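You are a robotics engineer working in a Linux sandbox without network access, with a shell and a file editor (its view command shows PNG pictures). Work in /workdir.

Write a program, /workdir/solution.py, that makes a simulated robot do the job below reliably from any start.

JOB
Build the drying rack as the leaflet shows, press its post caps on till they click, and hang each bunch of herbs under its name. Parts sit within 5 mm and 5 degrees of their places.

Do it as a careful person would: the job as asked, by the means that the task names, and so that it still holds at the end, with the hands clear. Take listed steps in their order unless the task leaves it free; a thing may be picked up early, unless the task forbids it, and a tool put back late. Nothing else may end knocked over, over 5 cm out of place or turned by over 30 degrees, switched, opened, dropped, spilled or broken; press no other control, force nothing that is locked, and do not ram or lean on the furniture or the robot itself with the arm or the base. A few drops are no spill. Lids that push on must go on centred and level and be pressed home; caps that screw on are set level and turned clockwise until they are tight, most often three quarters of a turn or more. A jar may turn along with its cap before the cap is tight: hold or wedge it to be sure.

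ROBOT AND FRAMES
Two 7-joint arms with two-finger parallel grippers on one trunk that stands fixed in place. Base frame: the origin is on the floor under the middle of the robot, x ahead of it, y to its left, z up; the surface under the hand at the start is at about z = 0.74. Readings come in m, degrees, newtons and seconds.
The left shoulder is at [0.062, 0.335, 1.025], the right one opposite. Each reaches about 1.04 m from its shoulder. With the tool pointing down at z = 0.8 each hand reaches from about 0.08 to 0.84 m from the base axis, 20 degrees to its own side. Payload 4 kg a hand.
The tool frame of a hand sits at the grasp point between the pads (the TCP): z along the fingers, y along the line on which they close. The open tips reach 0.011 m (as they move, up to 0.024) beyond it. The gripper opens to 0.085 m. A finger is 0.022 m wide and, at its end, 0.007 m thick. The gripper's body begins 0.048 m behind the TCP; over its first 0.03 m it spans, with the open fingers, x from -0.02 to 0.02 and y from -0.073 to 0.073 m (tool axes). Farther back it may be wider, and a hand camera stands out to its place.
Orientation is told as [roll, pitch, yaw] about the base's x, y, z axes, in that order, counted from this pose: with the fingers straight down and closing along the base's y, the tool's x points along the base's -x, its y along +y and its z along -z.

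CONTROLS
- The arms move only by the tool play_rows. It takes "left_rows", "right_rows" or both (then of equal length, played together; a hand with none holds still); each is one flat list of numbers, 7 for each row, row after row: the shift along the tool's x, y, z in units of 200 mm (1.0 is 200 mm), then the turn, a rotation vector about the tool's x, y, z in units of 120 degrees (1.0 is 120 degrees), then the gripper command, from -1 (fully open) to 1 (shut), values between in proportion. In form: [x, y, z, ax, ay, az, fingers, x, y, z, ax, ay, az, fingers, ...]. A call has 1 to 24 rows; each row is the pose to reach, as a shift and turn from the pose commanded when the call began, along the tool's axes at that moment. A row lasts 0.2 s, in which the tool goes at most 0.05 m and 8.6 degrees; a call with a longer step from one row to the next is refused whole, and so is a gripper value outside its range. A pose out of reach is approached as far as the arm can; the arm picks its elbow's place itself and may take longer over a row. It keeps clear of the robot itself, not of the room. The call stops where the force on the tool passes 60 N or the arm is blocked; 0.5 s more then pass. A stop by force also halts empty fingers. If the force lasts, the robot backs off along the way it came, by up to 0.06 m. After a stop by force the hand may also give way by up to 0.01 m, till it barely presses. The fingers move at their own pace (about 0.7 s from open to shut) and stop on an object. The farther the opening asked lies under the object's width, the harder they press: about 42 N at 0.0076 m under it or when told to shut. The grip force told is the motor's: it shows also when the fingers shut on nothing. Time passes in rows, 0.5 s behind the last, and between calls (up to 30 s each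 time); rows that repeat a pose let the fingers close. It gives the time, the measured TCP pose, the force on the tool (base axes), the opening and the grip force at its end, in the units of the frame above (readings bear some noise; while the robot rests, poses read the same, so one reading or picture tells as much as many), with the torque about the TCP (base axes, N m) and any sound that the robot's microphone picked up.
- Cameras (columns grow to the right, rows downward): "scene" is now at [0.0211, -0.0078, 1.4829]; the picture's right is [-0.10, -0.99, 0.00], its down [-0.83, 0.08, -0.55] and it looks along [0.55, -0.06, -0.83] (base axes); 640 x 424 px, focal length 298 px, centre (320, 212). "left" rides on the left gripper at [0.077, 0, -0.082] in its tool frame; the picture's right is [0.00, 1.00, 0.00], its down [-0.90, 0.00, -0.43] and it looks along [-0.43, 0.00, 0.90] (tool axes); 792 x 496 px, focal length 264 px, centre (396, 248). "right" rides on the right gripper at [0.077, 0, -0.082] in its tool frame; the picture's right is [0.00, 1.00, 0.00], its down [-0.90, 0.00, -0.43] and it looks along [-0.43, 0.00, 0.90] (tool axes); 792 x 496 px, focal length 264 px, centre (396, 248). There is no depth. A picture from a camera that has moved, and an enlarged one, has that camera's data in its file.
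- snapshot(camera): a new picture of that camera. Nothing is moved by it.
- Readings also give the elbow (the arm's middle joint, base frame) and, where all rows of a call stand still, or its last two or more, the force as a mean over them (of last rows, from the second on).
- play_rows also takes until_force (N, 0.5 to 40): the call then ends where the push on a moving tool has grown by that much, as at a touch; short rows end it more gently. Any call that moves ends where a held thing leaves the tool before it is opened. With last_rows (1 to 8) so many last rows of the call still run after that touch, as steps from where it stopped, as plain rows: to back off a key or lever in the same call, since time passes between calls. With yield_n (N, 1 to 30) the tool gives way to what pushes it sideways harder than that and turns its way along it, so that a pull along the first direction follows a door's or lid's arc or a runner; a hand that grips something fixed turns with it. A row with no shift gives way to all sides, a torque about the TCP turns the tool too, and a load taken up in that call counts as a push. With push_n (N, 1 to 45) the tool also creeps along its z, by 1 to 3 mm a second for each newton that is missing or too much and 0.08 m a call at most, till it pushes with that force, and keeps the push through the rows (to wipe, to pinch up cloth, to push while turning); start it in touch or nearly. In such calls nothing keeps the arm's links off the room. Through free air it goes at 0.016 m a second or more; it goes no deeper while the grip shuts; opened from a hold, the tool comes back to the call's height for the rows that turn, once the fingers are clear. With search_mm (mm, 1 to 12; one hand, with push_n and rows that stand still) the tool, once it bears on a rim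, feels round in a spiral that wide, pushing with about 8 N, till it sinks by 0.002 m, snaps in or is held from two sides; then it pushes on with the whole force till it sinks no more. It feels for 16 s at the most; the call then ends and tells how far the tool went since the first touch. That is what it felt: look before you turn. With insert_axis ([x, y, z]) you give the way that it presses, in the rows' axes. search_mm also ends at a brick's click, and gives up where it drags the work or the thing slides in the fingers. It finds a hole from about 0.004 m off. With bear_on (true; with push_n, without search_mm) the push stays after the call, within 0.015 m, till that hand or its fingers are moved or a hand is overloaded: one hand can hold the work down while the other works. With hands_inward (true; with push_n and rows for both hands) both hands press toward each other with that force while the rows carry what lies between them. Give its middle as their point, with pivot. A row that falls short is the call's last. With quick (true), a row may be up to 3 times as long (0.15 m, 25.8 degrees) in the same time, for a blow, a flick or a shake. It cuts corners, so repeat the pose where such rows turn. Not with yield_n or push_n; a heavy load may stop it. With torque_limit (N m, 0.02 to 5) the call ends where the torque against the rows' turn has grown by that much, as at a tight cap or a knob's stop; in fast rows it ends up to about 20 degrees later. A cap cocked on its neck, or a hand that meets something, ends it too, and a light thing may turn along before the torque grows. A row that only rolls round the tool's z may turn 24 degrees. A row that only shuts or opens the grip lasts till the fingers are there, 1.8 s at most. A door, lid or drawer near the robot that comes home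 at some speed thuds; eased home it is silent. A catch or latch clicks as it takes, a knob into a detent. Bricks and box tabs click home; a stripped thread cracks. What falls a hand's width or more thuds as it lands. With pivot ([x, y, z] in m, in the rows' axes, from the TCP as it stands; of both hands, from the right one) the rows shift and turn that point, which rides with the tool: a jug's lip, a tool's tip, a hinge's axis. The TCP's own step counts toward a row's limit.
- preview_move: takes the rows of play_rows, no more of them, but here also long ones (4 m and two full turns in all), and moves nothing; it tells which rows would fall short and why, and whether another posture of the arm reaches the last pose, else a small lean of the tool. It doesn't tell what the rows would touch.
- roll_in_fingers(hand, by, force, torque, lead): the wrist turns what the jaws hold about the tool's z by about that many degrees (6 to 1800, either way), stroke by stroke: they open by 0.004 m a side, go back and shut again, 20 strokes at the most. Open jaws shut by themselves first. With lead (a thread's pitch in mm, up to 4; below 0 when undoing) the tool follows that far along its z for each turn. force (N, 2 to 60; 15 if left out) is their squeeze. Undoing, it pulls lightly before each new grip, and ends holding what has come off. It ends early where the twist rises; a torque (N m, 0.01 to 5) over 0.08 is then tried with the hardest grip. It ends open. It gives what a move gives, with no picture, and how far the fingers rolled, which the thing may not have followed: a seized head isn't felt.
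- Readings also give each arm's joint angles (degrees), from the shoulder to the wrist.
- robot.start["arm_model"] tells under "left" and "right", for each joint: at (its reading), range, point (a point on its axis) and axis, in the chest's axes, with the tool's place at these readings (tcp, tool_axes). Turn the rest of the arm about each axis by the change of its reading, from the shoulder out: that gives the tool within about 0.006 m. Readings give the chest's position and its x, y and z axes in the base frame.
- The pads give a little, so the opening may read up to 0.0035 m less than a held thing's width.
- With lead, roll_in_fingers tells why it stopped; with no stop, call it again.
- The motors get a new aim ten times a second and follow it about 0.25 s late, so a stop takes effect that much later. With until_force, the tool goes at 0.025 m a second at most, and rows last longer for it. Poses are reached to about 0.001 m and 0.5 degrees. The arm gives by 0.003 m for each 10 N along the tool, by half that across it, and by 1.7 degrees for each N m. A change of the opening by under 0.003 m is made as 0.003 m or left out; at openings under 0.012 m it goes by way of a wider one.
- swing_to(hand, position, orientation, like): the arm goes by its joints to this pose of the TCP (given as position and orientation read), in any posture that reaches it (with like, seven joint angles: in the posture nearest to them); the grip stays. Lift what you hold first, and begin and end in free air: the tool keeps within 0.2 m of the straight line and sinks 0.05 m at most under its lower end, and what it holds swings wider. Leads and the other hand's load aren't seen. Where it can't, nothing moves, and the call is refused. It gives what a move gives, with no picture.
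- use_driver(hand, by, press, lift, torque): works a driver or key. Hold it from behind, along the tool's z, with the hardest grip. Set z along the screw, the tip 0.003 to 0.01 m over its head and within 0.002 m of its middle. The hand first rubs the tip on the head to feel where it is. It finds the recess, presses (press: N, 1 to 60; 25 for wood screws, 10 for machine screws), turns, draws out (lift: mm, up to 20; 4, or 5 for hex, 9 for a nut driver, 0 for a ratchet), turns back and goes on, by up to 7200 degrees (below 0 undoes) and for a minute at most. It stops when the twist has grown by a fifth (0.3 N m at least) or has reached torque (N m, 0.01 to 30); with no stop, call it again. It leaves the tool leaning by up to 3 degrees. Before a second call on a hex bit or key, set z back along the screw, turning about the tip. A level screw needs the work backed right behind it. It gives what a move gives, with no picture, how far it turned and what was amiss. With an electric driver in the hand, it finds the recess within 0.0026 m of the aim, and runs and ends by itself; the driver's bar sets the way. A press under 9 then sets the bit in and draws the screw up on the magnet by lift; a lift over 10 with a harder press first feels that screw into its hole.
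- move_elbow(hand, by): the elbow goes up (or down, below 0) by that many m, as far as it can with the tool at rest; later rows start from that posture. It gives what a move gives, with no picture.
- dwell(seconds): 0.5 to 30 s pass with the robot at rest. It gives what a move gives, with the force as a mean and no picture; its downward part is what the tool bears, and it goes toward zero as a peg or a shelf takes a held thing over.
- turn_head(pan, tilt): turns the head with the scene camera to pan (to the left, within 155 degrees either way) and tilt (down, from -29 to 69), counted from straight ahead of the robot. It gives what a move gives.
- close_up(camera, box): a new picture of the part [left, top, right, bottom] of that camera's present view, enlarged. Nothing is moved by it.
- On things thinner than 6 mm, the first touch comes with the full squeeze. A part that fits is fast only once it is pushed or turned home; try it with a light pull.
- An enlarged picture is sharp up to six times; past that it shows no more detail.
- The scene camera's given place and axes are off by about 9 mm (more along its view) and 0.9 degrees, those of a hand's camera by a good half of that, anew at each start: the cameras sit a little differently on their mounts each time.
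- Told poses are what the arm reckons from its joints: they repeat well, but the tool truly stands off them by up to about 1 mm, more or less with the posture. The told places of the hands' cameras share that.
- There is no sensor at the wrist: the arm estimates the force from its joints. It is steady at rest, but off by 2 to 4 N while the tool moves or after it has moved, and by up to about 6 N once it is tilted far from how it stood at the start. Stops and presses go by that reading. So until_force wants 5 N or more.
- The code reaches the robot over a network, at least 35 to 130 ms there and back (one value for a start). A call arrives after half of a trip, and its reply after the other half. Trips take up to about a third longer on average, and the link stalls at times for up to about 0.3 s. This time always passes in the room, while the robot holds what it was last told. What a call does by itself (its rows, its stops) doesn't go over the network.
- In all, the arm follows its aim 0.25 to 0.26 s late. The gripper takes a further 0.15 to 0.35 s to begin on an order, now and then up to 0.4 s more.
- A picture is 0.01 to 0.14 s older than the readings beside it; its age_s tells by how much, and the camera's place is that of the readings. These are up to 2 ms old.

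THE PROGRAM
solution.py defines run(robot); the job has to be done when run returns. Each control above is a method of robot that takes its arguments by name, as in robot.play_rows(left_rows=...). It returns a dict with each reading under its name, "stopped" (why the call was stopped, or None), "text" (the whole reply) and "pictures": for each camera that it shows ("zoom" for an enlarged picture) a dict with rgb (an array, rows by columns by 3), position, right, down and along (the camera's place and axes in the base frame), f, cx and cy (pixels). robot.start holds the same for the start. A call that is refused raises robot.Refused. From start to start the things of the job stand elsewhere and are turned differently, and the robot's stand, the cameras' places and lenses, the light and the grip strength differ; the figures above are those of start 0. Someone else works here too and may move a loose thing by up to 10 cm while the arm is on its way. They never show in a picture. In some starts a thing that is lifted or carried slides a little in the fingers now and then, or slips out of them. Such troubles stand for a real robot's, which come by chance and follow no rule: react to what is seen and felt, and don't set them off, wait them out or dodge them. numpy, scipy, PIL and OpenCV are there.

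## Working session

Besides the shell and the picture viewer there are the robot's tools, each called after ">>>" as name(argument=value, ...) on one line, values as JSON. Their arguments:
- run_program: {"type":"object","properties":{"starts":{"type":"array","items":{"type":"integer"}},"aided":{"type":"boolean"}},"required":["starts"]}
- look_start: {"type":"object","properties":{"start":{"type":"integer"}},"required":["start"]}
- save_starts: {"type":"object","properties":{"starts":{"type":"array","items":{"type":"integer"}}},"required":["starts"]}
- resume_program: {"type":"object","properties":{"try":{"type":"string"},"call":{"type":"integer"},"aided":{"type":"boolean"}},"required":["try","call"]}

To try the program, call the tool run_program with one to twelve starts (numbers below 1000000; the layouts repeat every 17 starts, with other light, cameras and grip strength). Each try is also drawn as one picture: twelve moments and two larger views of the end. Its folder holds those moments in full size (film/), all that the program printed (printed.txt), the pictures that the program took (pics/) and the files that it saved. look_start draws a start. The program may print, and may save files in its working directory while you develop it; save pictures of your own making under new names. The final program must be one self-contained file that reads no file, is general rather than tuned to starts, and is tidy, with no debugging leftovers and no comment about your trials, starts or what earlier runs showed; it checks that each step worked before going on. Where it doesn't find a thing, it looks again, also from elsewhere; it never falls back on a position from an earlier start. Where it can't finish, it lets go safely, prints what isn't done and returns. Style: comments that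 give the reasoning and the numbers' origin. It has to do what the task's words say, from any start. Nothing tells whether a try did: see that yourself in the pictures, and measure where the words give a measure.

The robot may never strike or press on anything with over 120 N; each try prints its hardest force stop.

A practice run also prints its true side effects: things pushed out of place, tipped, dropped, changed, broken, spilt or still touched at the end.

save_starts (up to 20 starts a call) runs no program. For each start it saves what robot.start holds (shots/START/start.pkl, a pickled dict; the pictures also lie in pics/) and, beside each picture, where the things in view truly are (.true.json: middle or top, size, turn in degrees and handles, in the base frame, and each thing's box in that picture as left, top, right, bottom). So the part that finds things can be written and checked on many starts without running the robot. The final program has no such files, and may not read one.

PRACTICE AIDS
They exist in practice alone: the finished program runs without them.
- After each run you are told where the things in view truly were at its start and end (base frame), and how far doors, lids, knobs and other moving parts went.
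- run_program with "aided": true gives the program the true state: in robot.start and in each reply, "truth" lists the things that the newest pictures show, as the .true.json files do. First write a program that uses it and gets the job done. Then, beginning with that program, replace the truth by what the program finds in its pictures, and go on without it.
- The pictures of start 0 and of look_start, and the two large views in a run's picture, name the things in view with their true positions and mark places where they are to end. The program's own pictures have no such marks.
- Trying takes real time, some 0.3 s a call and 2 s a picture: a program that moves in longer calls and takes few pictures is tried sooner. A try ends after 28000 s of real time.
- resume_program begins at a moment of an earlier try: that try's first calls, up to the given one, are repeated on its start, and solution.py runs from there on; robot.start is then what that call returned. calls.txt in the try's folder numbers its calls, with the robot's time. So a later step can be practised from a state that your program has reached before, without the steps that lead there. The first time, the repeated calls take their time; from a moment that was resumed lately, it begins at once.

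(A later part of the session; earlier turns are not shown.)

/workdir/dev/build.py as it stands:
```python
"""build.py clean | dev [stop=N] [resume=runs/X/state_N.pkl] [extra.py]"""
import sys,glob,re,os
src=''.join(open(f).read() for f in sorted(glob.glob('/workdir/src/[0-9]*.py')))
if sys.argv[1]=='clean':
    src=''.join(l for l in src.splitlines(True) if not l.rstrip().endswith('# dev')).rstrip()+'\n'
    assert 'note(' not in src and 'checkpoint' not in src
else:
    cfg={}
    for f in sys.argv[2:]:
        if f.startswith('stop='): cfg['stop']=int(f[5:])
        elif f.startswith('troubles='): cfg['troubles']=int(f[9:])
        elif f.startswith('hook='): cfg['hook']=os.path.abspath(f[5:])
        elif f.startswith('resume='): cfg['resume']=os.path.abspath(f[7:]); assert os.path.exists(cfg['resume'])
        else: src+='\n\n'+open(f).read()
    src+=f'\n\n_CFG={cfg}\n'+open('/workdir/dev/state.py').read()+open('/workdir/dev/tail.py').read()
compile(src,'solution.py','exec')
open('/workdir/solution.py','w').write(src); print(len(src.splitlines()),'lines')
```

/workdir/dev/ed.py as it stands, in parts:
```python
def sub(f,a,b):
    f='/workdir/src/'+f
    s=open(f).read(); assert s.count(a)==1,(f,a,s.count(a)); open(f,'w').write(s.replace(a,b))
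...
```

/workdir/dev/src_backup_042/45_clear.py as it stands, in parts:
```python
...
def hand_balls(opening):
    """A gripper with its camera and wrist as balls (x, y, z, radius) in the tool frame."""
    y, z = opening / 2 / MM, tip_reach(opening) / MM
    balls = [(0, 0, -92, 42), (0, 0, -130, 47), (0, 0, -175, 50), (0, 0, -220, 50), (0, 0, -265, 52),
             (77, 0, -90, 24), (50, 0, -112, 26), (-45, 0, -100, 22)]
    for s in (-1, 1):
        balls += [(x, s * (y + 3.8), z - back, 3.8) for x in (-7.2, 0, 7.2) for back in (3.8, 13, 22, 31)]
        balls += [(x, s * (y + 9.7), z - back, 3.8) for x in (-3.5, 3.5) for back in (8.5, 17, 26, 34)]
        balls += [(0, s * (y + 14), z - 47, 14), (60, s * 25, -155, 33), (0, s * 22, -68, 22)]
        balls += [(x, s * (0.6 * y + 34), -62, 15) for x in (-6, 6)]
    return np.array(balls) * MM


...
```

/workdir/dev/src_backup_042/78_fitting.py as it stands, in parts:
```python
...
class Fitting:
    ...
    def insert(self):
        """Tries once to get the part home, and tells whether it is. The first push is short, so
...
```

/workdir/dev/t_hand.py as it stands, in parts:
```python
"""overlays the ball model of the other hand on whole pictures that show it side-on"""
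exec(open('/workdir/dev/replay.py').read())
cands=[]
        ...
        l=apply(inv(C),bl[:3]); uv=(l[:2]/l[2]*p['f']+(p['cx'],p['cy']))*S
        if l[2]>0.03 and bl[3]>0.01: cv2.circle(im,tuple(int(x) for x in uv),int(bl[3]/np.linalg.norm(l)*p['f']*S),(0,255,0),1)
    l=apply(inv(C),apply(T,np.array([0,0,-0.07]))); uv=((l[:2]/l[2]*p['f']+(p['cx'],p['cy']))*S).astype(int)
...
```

View /workdir/pics/m.png

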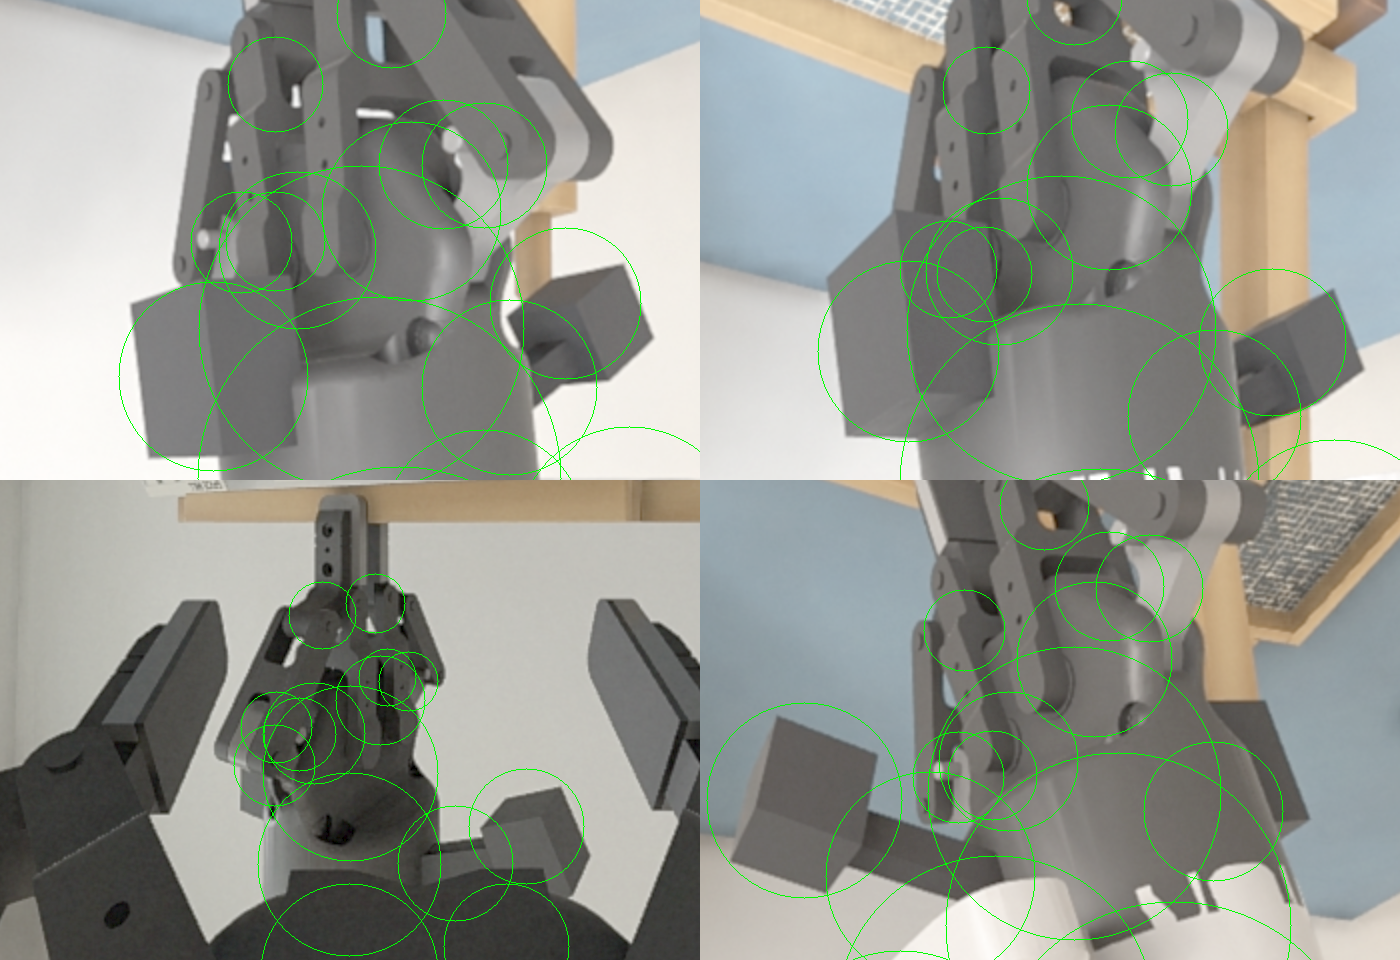

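```bash
cd /workdir && rm -rf dev/src_backup_043 && cp -r src dev/src_backup_043 && python3 - <<'E'
import sys; sys.path.insert(0,'/workdir/dev')
from ed import sub
sub('45_clear.py','''    for s in (-1, 1):
        balls += [(x, s * (y + 3.8)''','''    # A finger's outer link runs back to a knuckle that stays some 60 mm out, however far it shuts.
    link = np.linspace((y + 26, z - 51), (56.5 + y / 7, -63 - 0.55 * y), 4)[1:]
    for s in (-1, 1):
        balls += [(x, s * (y + 3.8)''')
sub('45_clear.py','''        balls += [(x, s * (0.6 * y + 34), -62, 15) for x in (-6, 6)]
''','''        balls += [(x, s * out, back, 8) for x in (-6, 6) for out, back in link]
''')
E
python3 dev/build.py dev troubles=14 && python3 dev/t_hand.py runs/042_start17[0-8] runs/041_start15[6-9] && cat dev/load.py && sed -n 60,100p dev/t_sim.py && cat dev/mid.sh
```

```text
2862 lines
0.6430059095972268 runs/042_start172 386 0.0179 0.25499413449777053
0.5961793027791632 runs/042_start172 382 0.008 0.2742795956680628
0.5856586844697568 runs/041_start159 166 0.0079 0.2392149776221813
0.5838567950867183 runs/042_start177 224 0.0182 0.2833808541583205
import pickle,sys,glob,time,json
for f in sorted(glob.glob('/workdir/src/[1-9]*.py')): exec(compile(open(f).read(),f,'exec'))
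sys.path.insert(0,'/workdir/dev'); from mont import mont
np.set_printoptions(suppress=True,precision=2,linewidth=170)
R0=np.diag([-1.,1,-1])
def toolof(r,h): return pose(r[h+'_position'],Rotation.from_euler('xyz',r[h+'_orientation'],degrees=True).as_matrix()@R0)
def overlay(v,items,scale=1):
    im=np.clip(255*(v.smooth[:,:,::-1]/255)**0.8,0,255).astype(np.uint8).copy()
    if scale!=1: im=cv2.resize(im,None,fx=scale,fy=scale,interpolation=cv2.INTER_CUBIC)
    for s,T in items:
        e=Edges(v,s,T,1.5*MM,[o for o in items if o[1] is not T])
        if not len(e.uv): continue
        p,w=e.nearest(0*e.step,0.35*MM)
        for uv,ww in zip(e.uv,w): cv2.circle(im,tuple(int(round(((c+.5)*scale-.5)*16)) for c in uv),16,(0,255,0) if ww>.25 else (0,0,255),-1,cv2.LINE_AA,4)
    return im
exec(open('/workdir/dev/state.py').read())
                if not (b.plan.outline(p.kind,T,gapmm*MM)&(~b.top|b.covered(b.resting([p]),0))).any():
                    log.append(f'moved {p.kind.name} to {apply(T,p.kind.middle)[:2]}'); p.T=T
                    if p.kind is BASE: s.rack.stands_at(T)
                    return
        take0(s,part,grasp,then)
    Handler.take=take1
    _lay=Handler.put_down
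    def pd(s,hand,T):
        if hand.load: _lay(s,hand,T)
    Handler.put_down=pd
    _sl=Builder.slide
    def sl(s,base,path):
        moved.add(id(base)); return _sl(s,base,path)
    Builder.slide=sl
elif len(sys.argv)>2:  # someone moves a loose thing
    rng=np.random.default_rng(int(sys.argv[2]))
    for k in range(int(sys.argv[3]) if len(sys.argv)>3 else 1):
      for _ in range(500):
        p=rng.choice(b.resting()) if rng.random()>0.25 else b.of(BASE)[0]; a=rng.uniform(0,2*np.pi); r=rng.uniform(0.05,0.1)
        T=shift(r*np.cos(a),r*np.sin(a))@pose(p.middle)@turn(Z,rng.uniform(-5,5))@pose(-p.middle)@p.T
        o=b.plan.outline(p.kind,T,3*MM)
        if not (o&(~b.top|b.covered(b.resting([p]),0))).any(): log.append(f'moved {p.kind.name} {p.middle} by {r*np.cos(a):.2f},{r*np.sin(a):.2f}'); p.T=T; break
B.sited=False
if os.environ.get('HOOK'):
    Bench.lose=lambda s,p:None
    exec(open(os.environ['HOOK']).read(),dict(globals(),b=B))
t0=time.time()
try: B.work(); B.stand_down(); res='OK'
except (Stop,Trouble) as e: res=f'FAIL {e} at {B.rack.undone()[0].name}'; B.body.robot=None; dump_state(B,f'/tmp/fail_{sys.argv[2] if len(sys.argv)>2 else 0}.pkl')
except Exception: res='CRASH '+traceback.format_exc()
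print('==',*sys.argv[1:],res,round(time.time()-t0),'s\n   '+'\n   '.join(log))
# mid.sh first_seed: offline jobs with parts moved in mid-job
i=$1; for f in $(cat dev/states.txt); do i=$((i+1)); echo "$f $i"; done | MID=${MID:-0.5} xargs -P2 -L1 sh -c 'timeout 200 python3 dev/t_sim.py $0 $1 > /tmp/mid_$1.txt 2>&1'
```

View /workdir/pics/m.png

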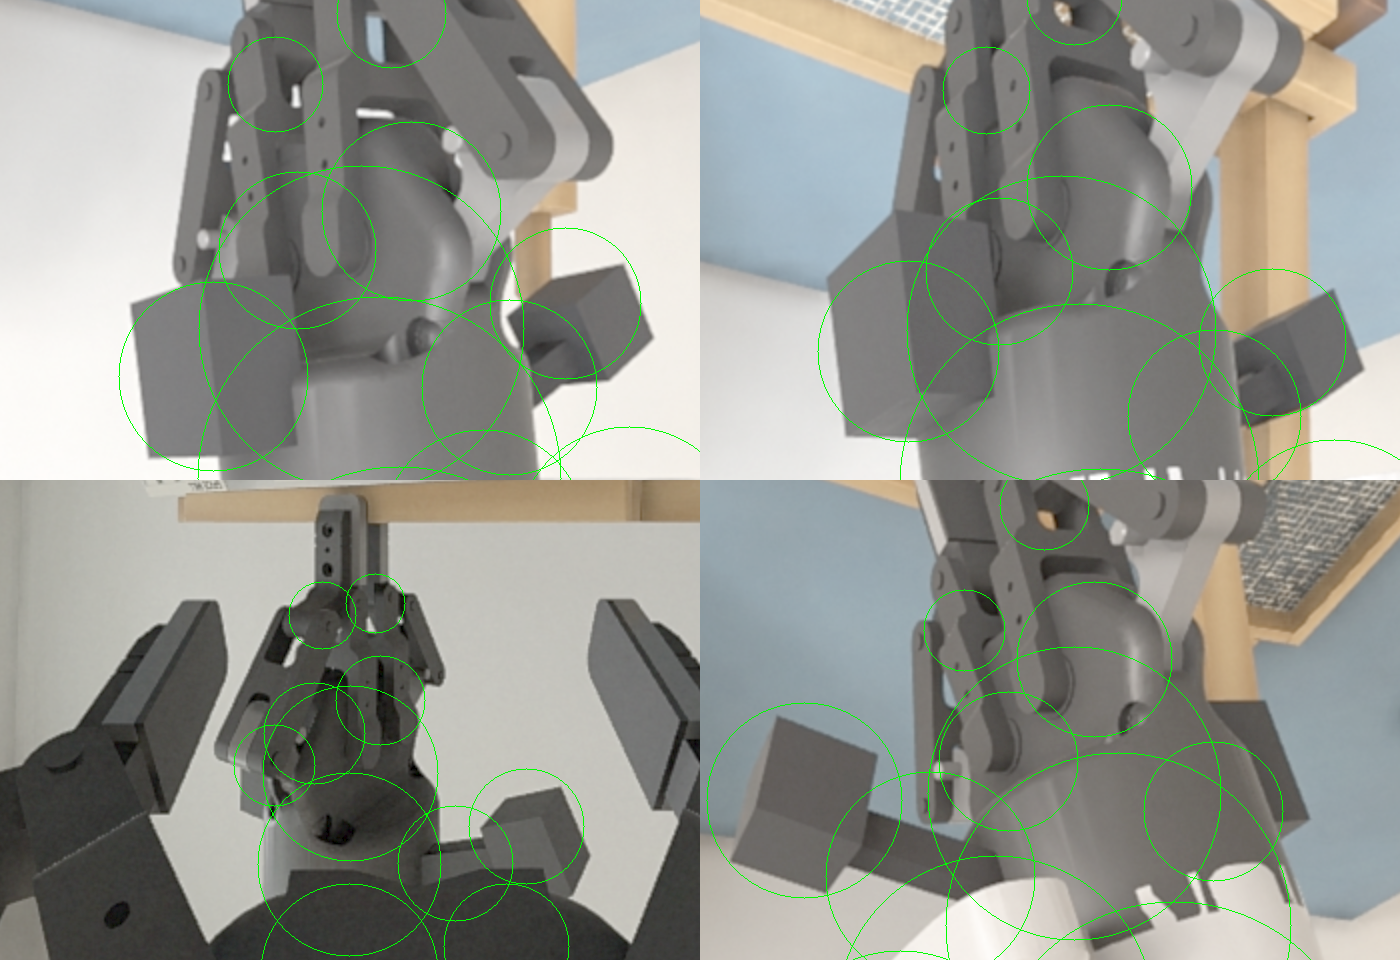

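```bash
cd /workdir && sed -i 's/bl\[3\]>0.01: /bl[3]>0.005 and bl[3]<0.02: /' dev/t_hand.py && python3 dev/t_hand.py runs/042_start17[0-8] runs/041_start15[6-9]; cat dev/states.txt
```

```text
0.6430059095972268 runs/042_start172 386 0.0179 0.25499413449777053
0.5961793027791632 runs/042_start172 382 0.008 0.2742795956680628
0.5856586844697568 runs/041_start159 166 0.0079 0.2392149776221813
0.5838567950867183 runs/042_start177 224 0.0182 0.2833808541583205
runs/023_start34/state_59.pkl
runs/025_start52/state_29.pkl
runs/023_start36/state_76.pkl
runs/019_start3/state_64.pkl
runs/025_start55/state_55.pkl
runs/023_start39/state_49.pkl
runs/023_start40/state_29.pkl
runs/025_start58/state_51.pkl
runs/023_start42/state_28.pkl
runs/025_start60/state_44.pkl
runs/025_start61/state_49.pkl
runs/025_start62/state_59.pkl
runs/025_start63/state_32.pkl
runs/023_start47/state_48.pkl
runs/025_start48/state_48.pkl
runs/020_start32/state_62.pkl
runs/023_start50/state_47.pkl
```

View /workdir/pics/m.png

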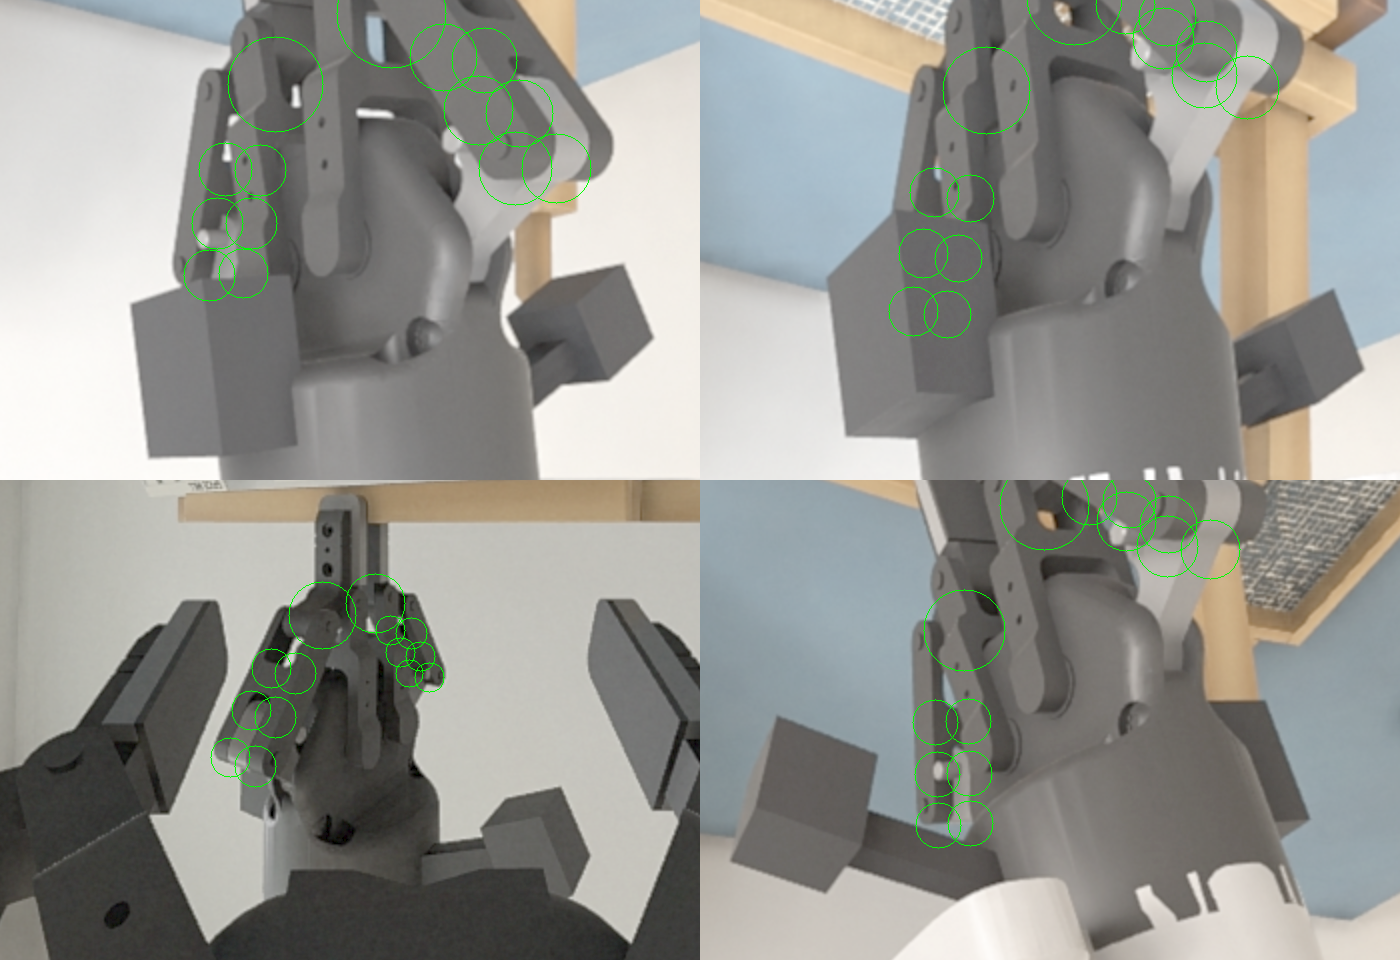

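```bash
cd /workdir && (for f in $(cat dev/states.txt); do echo "$f"; done | xargs -P2 -L1 sh -c 'timeout 200 python3 dev/t_sim.py $0 > /tmp/plain_$(echo $0 | cut -d/ -f2).txt 2>&1' ) ; cat /tmp/plain_*.txt | cut -c1-150
```

```text
== runs/019_start3/state_64.pkl OK 33 s
   aside rail 2 3.97 [ 0.49 -0.06  0.75]
   aside key 2 4.45 [ 0.56 -0.45  0.75]
== runs/020_start32/state_62.pkl OK 29 s
   aside rail 1 3.69 [0.44 0.07 0.75]
   aside key 11 3.44 [ 0.53 -0.15  0.75]
   aside key 1 3.93 [ 0.5  -0.47  0.75]
== runs/023_start34/state_59.pkl OK 38 s
   aside bunch 4 4.67 [ 0.49 -0.33  0.75]
== runs/023_start36/state_76.pkl OK 39 s
   aside rail 1 3.78 [0.45 0.06 0.75]
   aside key 4 4.74 [ 0.51 -0.46  0.75]
   aside cap 41 7.2 [0.51 0.19 0.75]
== runs/023_start39/state_49.pkl OK 46 s
   aside rail 58 4.41 [0.59 0.54 0.75]
== runs/023_start40/state_29.pkl OK 45 s
   aside key 1 3.51 [ 0.49 -0.52  0.75]
== runs/023_start42/state_28.pkl OK 28 s
   aside key 2 4.48 [ 0.49 -0.41  0.75]
== runs/023_start47/state_48.pkl OK 38 s
   aside rail 7 4.91 [0.52 0.06 0.75]
   aside key 3 4.64 [ 0.5  -0.45  0.75]
   aside key 19 5.74 [ 0.56 -0.2   0.75]
== runs/023_start50/state_47.pkl OK 48 s
   aside rail 5 4.83 [ 0.5  -0.02  0.75]
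   aside key 1 3.76 [ 0.51 -0.53  0.74]
   aside key 1 4.06 [ 0.51 -0.58  0.74]
== runs/025_start48/state_48.pkl OK 38 s
   aside rail 7 3.33 [0.49 0.49 0.75]
     (strained) right [  67.39   54.84   -3.89  118.13  105.63   91.32 -172.31]
== runs/025_start52/state_29.pkl OK 43 s
   aside bunch 12 5.26 [ 0.5  -0.27  0.75]
== runs/025_start55/state_55.pkl OK 50 s
   aside bunch 33 6.64 [ 0.48 -0.25  0.75]
   aside bunch 16 4.49 [ 0.42 -0.38  0.75]
== runs/025_start58/state_51.pkl OK 33 s
   aside rail 12 5.26 [0.65 0.5  0.75]
   aside key 1 3.31 [ 0.5  -0.52  0.75]
== runs/025_start60/state_44.pkl OK 28 s
   aside key 3 4.09 [ 0.49 -0.41  0.75]
   aside bunch 30 6.46 [ 0.51 -0.19  0.75]
== runs/025_start61/state_49.pkl OK 30 s
   aside rail 2 2.63 [ 0.47 -0.07  0.75]
     (strained) right [-42.5   32.84 -27.01 125.47 128.82   7.35  69.71]
== runs/025_start62/state_59.pkl OK 23 s
   
== runs/025_start63/state_32.pkl OK 46 s
   path 21 [0.59 0.08] -97.91 ['rail']
   path 22 [0.59 0.09] -97.91 []
   aside bunch 4 4.6 [ 0.49 -0.14  0.75]
   aside rail 4 4.76 [0.74 0.11 0.75]
   aside key 1 3.1 [ 0.51 -0.29  0.75]
   aside cap 12 5.27 [0.51 0.56 0.75]
   aside bunch 14 5.41 [ 0.7  -0.25  0.75]
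   aside bunch 2 4.57 [ 0.69 -0.13  0.75]
```

```bash
cd /workdir && python3 dev/build.py clean && awk 'length>120' solution.py | wc -l && python3 dev/names.py; python3 dev/build.py dev troubles=14; cat dev/t_cf2.py; (timeout 500 python3 dev/t_cf2.py runs/042_start170 runs/042_start171 runs/042_start172 runs/042_start173 runs/041_start156 runs/041_start157 2>&1 | cut -c1-170 | tail -40)
```

```text
2736 lines
0
undefined set()
unused ['run']
unknown self attrs set()
unread attrs set()
2862 lines
"""t_cf2.py runs...: replays the close checks before each take, and compares with the notes"""
import os
os.environ['OMP_NUM_THREADS']=os.environ['OPENBLAS_NUM_THREADS']='1'
exec(open('/workdir/dev/replay.py').read())
import re
cv2.setNumThreads(1)
last={}
def note(*a): last[a[0]]=a
def show(*a): pass
for d in sys.argv[1:]:
    start,L=pickle.load(open(d+'/log.pkl','rb')); pics=pictures_of(d)
    notes=[(int(l.split()[0][1:]),l.split()[2:]) for l in open(d+'/notes.txt') if re.match(r'\[\d+ \d+s\] ',l)]
    B=None; state=0
    for n,w in notes:
        if w[0]=='CHECKPOINT': state=n; B=None; felt=False; k=0
        if w[0]=='took': felt=True
        if w[0]=='confirm' and state:
            k+=1
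            if k>2: continue
            if B is None: B=load_state(f'{d}/state_{state}.pkl')
            kind=globals()[w[1].upper()]; b=B.bench
            B.body.reading=[r for _,_,r in L[:n] if 'time' in r][-1]
            for h in B.hands: h.tool=h.read_tool()
            v=view_of(B,pics[n]); v.camera.hand.tool=v.tool; v.blocked=v.camera.blocked()
            tcp=(v.tool@shift(z=0.08*(not felt)))[:3,3]
            ps=[p for p in b.of(kind) if not p.seat and np.linalg.norm((p.middle-tcp)[:2])<max(0.05,kind.length/2)]
            if not ps:
                if kind is not CAP: continue
                ps=[Part(CAP,shift(tcp[0],tcp[1],b.level)@CAP.rests[0])]; b.parts+=ps
            p=min(ps,key=lambda p:np.linalg.norm((p.middle-tcp)[:2])); T0=p.T; last.clear(); t=time.process_time()
            ok=b.confirm(p,[v],felt); c=last['confirm']; ang=apart(T0,p.T)[1]; old=np.array([float(x) for x in re.findall(r'-?\d+\.?\d*',' '.join(w[2:]))])
            oldang=np.linalg.norm(old[6:9])
            flag=(not ok) or ang>8 or oldang>8 or (kind is POST and os.environ.get('P'))
            if flag: print(d[5:],n,kind.name,'felt' if felt else '', ok,round(c[2],2),round(c[3],2),'old',old[1],'ang',round(ang),round(oldang),'tilt',round(np.degrees(np.arccos(p.T[2,2]))),round(heading(p.T[:,2])),last.get('others',(0,0,0))[1:] and np.round(np.r_[last.get('others',(0,0,0))[1:]],0),round(time.process_time()-t,1),flush=True)
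042_start170 77 post  False 0.0 0.0 old 0.0 ang 0 0 tilt 90 -93 [-12.] 5.0
042_start172 69 rail  False 0.15 0.22 old 0.92 ang 0 0 tilt 0 -19 [-13.] 5.0
042_start173 59 rail  False 0.06 0.32 old 0.95 ang 0 0 tilt 0 4 [-7.] 5.5
042_start173 349 rail  True 0.36 0.73 old 0.98 ang 179 0 tilt 85 -2 [ 15. 111. 110.  97.  86.  86.] 7.1
041_start156 582 bunch  False 0.0 0.0 old 0.0 ang 0 3 tilt 91 2 [-18.] 2.3
041_start157 416 cap  True 0.9 0.83 old 0.83 ang 9 9 tilt 90 -63 [0 0] 0.0
```

```bash
cd /workdir && . dev/f.sh; f 042_start173 330 356 150; f 042_start173 45 62 150; f 042_start172 55 72 150; cat src/60_bench.py
```

```text
[330 656s] measure 2 0.72 0.78 37 [0.78 0.04 0.71 -0.39 0.17 -0.06] [-0.48 0.22 0.15 0. 0.03 -0.06] [-0.64 0.27 0.12]
[330 656s] reach 0.0 -0.55 [-0.64 -0.05 1.02 -1.41 0. 0.55]
[334 661s] holds the upper screen 0.72 345 0.73 [-0.09 1.44 -1.01 -0.07 -0.23 0.07]
[334 661s] fill the rail right 2.14 [0.49 -0.07 0.75]
[338 670s] confirm rail 0.71 0.96 282 [-0.47 -0.55 0.39 0.01 0.02 -0.03]
[341 676s] took rail 24.1 27.1 [-0.4 0.4 1.9]
[342 676s] confirm rail 0.68 0.94 275 [0.25 0.84 -0.04 0.03 -0.02 -0.04]
[343 678s] REPLY stopped in row 7 (right hand): the held thing left the tool; the commanded pose is now the measured one
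[343 678s] TROUBLE the rail slipped out of the right hand
[346 682s] rail [0.93 0.93 0.92]
[346 682s] fill the rail right 2.27 [0.51 -0.07 0.75]
[349 687s] confirm rail 0.7 0.98 284 [-0. -0.25 0.6 -0.01 -0.03 -0.04]
[352 692s] took rail 24.1 27.6 [0.4 0.6 1.8]
[353 692s] confirm rail 0.67 0.95 279 [0.91 0.37 -0.34 0. -0.01 -0.04]
[47 126s] others 33.75 [32.83 30.44 30.26 29.78 28.64]
[47 126s] confirm post 0.99 1.0 72 [-0.02 0.08 -0.7 0.01 -0. -0. ]
[50 134s] took post 20.2 27.4 [-0.6 0. 1.8]
[51 134s] others 27.11 [27.11 23.54 23.29 22.66 22.28]
[51 134s] confirm post 0.98 0.96 55 [-0.45 -0.62 0.36 -0.16 0.03 -0. ]
[52 137s] aside rail 2 3.96 [0.49 -0.07 0.75]
[59 156s] confirm rail 0.93 0.95 246 [-0.51 0.23 0.76 -0.01 0.01 0.18]
[57 140s] others 28.81 [28.35 25.96 23.76 23.43 23.41]
[57 140s] confirm post 0.97 0.97 80 [-0.35 0.41 0.57 -0.05 -0.01 -0.01]
[60 148s] took post 20.1 29.0 [0.3 0.9 -1.3]
[61 148s] others 28.88 [28.88 26.75 26.59 26.42 26.08]
[61 148s] confirm post 0.97 0.93 61 [-0.44 0.43 0.46 0. 0.03 -0. ]
[62 151s] aside rail 1 3.45 [0.46 0.07 0.75]
[69 170s] others 66.73 [98.15 66.73 61.08 57.61 56.45]
[69 170s] confirm rail 0.93 0.92 213 [-37.67 -0.29 0.8 0.01 -0.05 -0.2 ]
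# ---------------------------------------------------------------- the table and what lies on it

# The robot's own trunk with its deck, and the mast that carries its head.
TRUNK = np.array([[(-0.2, -0.42, 0), (0.13, 0.42, 0.89)], [(-0.1, -0.08, 0), (0.08, 0.08, 1.6)]])


class Part:
    """One part of the kit at the pose T. Once it is built in, seat is its pose in the rack's frame."""

    def __init__(self, kind, T):
        self.kind, self.T, self.seat = kind, T, None
        self.colour = None    # of a bunch's flowers
        self.tried = []       # the hands and grips by which it has been taken where it lies
        self.fittings = 0     # how often it has been offered to the rack in its present grip
        self.balked = []      # the hands that have failed to build it in
        self.checked = False  # whether its lettered side has been told from the opposite one
        self.clicked = False  # for a cap: whether it has been heard to snap on

    @property
    def middle(self):
        return apply(self.T, self.kind.middle)

    @property
    def on_edge(self):
        """Whether it has fallen so that no grip would do for building it in."""
        return self.kind in (RAIL, BUNCH) and self.kind.lie(self.T)[0] is not self.kind.rests[0]


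class Bench:
    """What is known of the table and the parts."""

    def __init__(self, body):
        self.body, self.parts, self.level = body, [], TABLE
        self.plan = self.top = None  # a grid over the table, and the cells where its top is open
        self.reserved = []           # the room that each seat of the rack will take, as (boxes, pose)
        self.furniture = []          # as (boxes, pose) too
        self.lost = None             # the missing part that was seen last
        self.labels = None           # the colours of the rail's labels

    def lose(self, part):
        self.parts.remove(part)
        self.lost = part

    def of(self, kind):
        return [p for p in self.parts if p.kind is kind]

    def resting(self, without=()):
        held = [hand.load for hand in self.body.hands]
        return [p for p in self.parts if p not in held and p not in without]

    def loose(self):
        """The parts that lie on the table, waiting to be built in."""
        return [p for p in self.resting() if p.kind is not BASE and not p.seat]

    def shapes(self, without=()):
        return [(p.kind.shape, p.T) for p in self.resting(without)]

    def carried(self):
        return [(hand.load.kind.shape, hand.tool @ hand.grip) for hand in self.body.hands if hand.load]

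    def obstacles(self, without=(), arm=None, balls=(), also=()):
        """The furniture and the parts, with an arm or other balls if given, and also other (boxes, pose)."""
        things = [(p.kind.bulk, p.T) for p in self.resting(without)] + [(TRUNK, np.eye(4))] + self.furniture
        return Obstacles(things + list(also), arm.balls(arm.q)[0] if arm else balls)

    def near(self, kind, T, margin):
        """The loose parts within a margin of where a kind of part would lie at T."""
        outline = self.plan.outline(kind, T, margin)
        return [p for p in self.loose() if (self.covered([p], 0) & outline).any()]

    def covered(self, parts, margin):
        mask = np.zeros(self.plan.shape, bool)
        for part in parts:
            mask |= self.plan.outline(part.kind, part.T, margin)
        return mask

    def bare(self, views, plan):
        """The cells in wide stretches (50 cm2) of bare table."""
        mask = colours(views, plan.points(self.level), of="things").reshape(plan.shape) < 0.3
        patches = label(binary_opening(mask, iterations=2))[0]
        mask = (patches > 0) & (np.bincount(patches.ravel())[patches] * plan.cell ** 2 > 0.005)
        if not mask.any():
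            raise Trouble("no table is in view")
        return mask

    def sketch(self, view):
        """Takes the table's corners from a view of the head camera. Until the parts are known,
        all that lies on it counts as 50 mm high, and its back as taken by the leaflet."""
        plan = Plan((0.15, -1.0), (1.4, 1.0), 5 * MM)
        lo, hi = np.percentile(plan.point(np.argwhere(self.bare([view], plan))), (0.3, 99.7), axis=0)
        self.plan = Plan(lo - 0.04, hi + 0.04, 3 * MM)
        self.furniture = [(np.array([[(lo[0], -2, 0), (2, 2, self.level + 0.05)], [(hi[0], -2, 0), (2, 2, 2)],
                                     [(lo[0] + 0.4, -2, 0), (2, (lo[1] + hi[1]) / 2, self.level + 0.26)]]), np.eye(4))]
        return lo, hi

    def furnish(self, views):
        """Takes the open table top from the hands' views. What ends it short of the wall is the
        leaflet, which becomes a row of boxes. It is 0.31 m tall and leans back by over 30 degrees."""
        plan = self.plan
        seen = self.bare(views, plan) | self.covered(self.parts, 5 * MM)
        taken = binary_opening(hull(seen) & ~seen, np.ones((15, 15)))  # patches over 45 mm wide
        self.top = hull(seen) & (np.cumsum(taken, axis=0) == 0)
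        ends = np.where(self.top, np.arange(plan.shape[0])[:, None], 0).max(0)
        front, wall = plan.point(np.argwhere(self.top).min(0))[0], plan.point((ends.max(), 0))[0]
        # The finger tips have to come close to the table, so its box ends 8 mm lower.
        table = [(front, -2, 0), (2, 2, self.level - 8 * MM)]
        self.furniture = [(np.array([table, [(wall, -2, 0), (2, 2, 2)]]), np.eye(4))]
        for i, strip in enumerate(np.array_split(np.flatnonzero(self.top.sum(0) > 0.3 / plan.cell), 48)):
            (x, y0, _), (_, y1, _) = plan.point([(ends[strip].min(), strip[0]), (0, strip[-1] + 1)])
            if x < wall - 0.03:  # the first reaches on over the next table, which has a leaflet too
                box = [(0, y0 if i else -2, 0), (0.2, y1, 0.33)]
                self.furniture.append((np.array([box]), shift(x, 0, self.level) @ turn(Y, 28)))

    def things(self, views):
        """A map of how surely something lies on each cell, apart from the rack."""
        standing = [(p.kind.shape, p.T) for p in self.resting() if p.seat is not None]
        things = colours(views, self.plan.points(self.level + 0.01), standing, "things").reshape(self.plan.shape)
        return np.where(self.top, np.nan_to_num(things, nan=0.3), np.nan).astype(np.float32)

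    def missing(self):
        return [kind for kind in KINDS if len(self.of(kind)) < kind.count]

    def search(self, views, tumbled=False):
        """Looks in these views for the parts that are missing; tumbled ones may lie on any side."""
        things = self.things(views)
        for kind in self.missing():
            things[self.covered(self.resting(), 4 * MM)] = 0.3
            rests, count = kind.rests if tumbled else kind.rests[:1], kind.count - len(self.of(kind))
            for T in spot(kind, rests, views, self.plan, things, self.level, self.shapes(), count):
                part = Part(kind, T)
                part.balked = self.lost.balked if self.lost and self.lost.kind is kind else []
                if np.any([view.shows(apply(T, kind.corners)) for view in views], axis=0).mean() < 0.85:
                    self.lost = part  # where it runs out of the pictures, it would match anywhere along its length
                    continue
                if kind is BUNCH:
                    part.colour = flowers(T, views)
                if kind is RAIL and (self.labels is None or not part.on_edge):
                    self.labels = labels(T, views)
                self.parts.append(part)

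    def calibrate(self, views, parts, mm):
        """Fits parts and cameras together. A hand's camera may only turn about its TCP, since it is
        already set on the pads."""
        cameras = {v.camera: Guess(None, np.eye(4), spread(0.3, 0.25), inv(v.camera.on_tool)) for v in views}
        guesses = [lying(p.kind, p.T, mm, mm / 3, 1.5) for p in parts]
        fit(guesses, views, self.shapes(parts), cameras)
        for camera, guess in cameras.items():
            camera.mount = camera.mount @ guess.T
            note("camera", camera.name, untwist(camera.mount) / spread(1, 1), np.array([g.share for g in guesses]))  # dev
        for part, guess in zip(parts, guesses):
            part.T = guess.T
        self.level = np.median([apply(p.T, p.kind.corners)[:, 2].min() for p in parts])

    def take_stock(self, views):
        """Finds the kit in the hands' first views, and by it their cameras' places."""
        for hand in self.body.hands:
            hand.camera.correct(calibrate_on_pads(hand.camera, views), views)
        for view in views:
            tones(view)
        for camera, change in reconcile(views, self.plan.points(self.level + 8 * MM)[::3]).items():
            camera.correct(change, views)
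            note("rough", camera.name, untwist(camera.mount) / spread(1, 1))  # dev
        self.top = hull(self.bare(views, self.plan))
        things = self.things(views)
        rough = []
        for kind in (BASE, SCREEN):
            rest = kind.rests[0]
            poses = [place @ rest for place in candidates(kind, rest, self.plan, things, self.level, 4)]
            rough += [Part(kind, T) for T in sorted(poses, key=lambda T: -likeness(kind, T, views))[:kind.count]]
        if not rough:
            raise Trouble("no kit is in view")
        self.calibrate(views, rough, 3.0)
        self.search(views)
        self.calibrate(views, [p for p in self.parts if p.kind.length > 0.2] or rough, 1.0)

    def confirm(self, part, views, felt=False):
        """Fits a lying part anew in close views, and tells whether it is still there. A right pose
        finds over half of its edges. More are wanted where glare takes its colour, and of a long
        part, whose sides also match when it has moved along them, unless the fingers have felt it."""
        kind, others = part.kind, self.shapes([part])
        place = shift(*part.middle[:2], self.level) @ turn(Z, kind.lie(part.T)[1])
        poses, long = look_alikes(kind, place, kind.rests), kind.length > 0.2
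        along = part.T[:3, np.ptp(kind.corners, axis=0).argmax()]
        slid = [pose(0.01 * step * along) @ T for step in (range(-10, 11) if long else [0]) for T in poses]

        def improved(old, tries):
            note("others", old[1].score, np.array(sorted(t[1].score for t in tries)[:-6:-1]))  # dev
            better = [t for t in tries if t[1].score > old[1].score + 2 + 0.03 * old[1].shown]
            return max(better or [old], key=lambda t: t[1].score)

        score, guess = settle(kind, part.T, views, others, 2.0)
        # A post matches well even end for end or with its shoulder for its foot, so those are always tried.
        if guess.share < 0.5 or not felt and (guess.share < (0.85 if long else 0.7) or kind is POST):
            score, guess = improved((score, guess), [settle(kind, T, views, others, 2.0) for T in slid])
        if guess.share < (0.5 if felt else 0.62):
            score, guess = improved((score, guess), settle_aslant(kind, [part.T] + poses, views, others))
        note("confirm", part.kind.name, score, guess.share, guess.shown, untwist(inv(part.T) @ guess.T) / spread(1, 1))  # dev
        doubtful = not felt and (long or score <= LIKELY)
        there = guess.share > (0.62 if doubtful else 0.45) and (score > LIKELY or guess.shown > 30)
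        if there:
            part.T = guess.T
        return there
```

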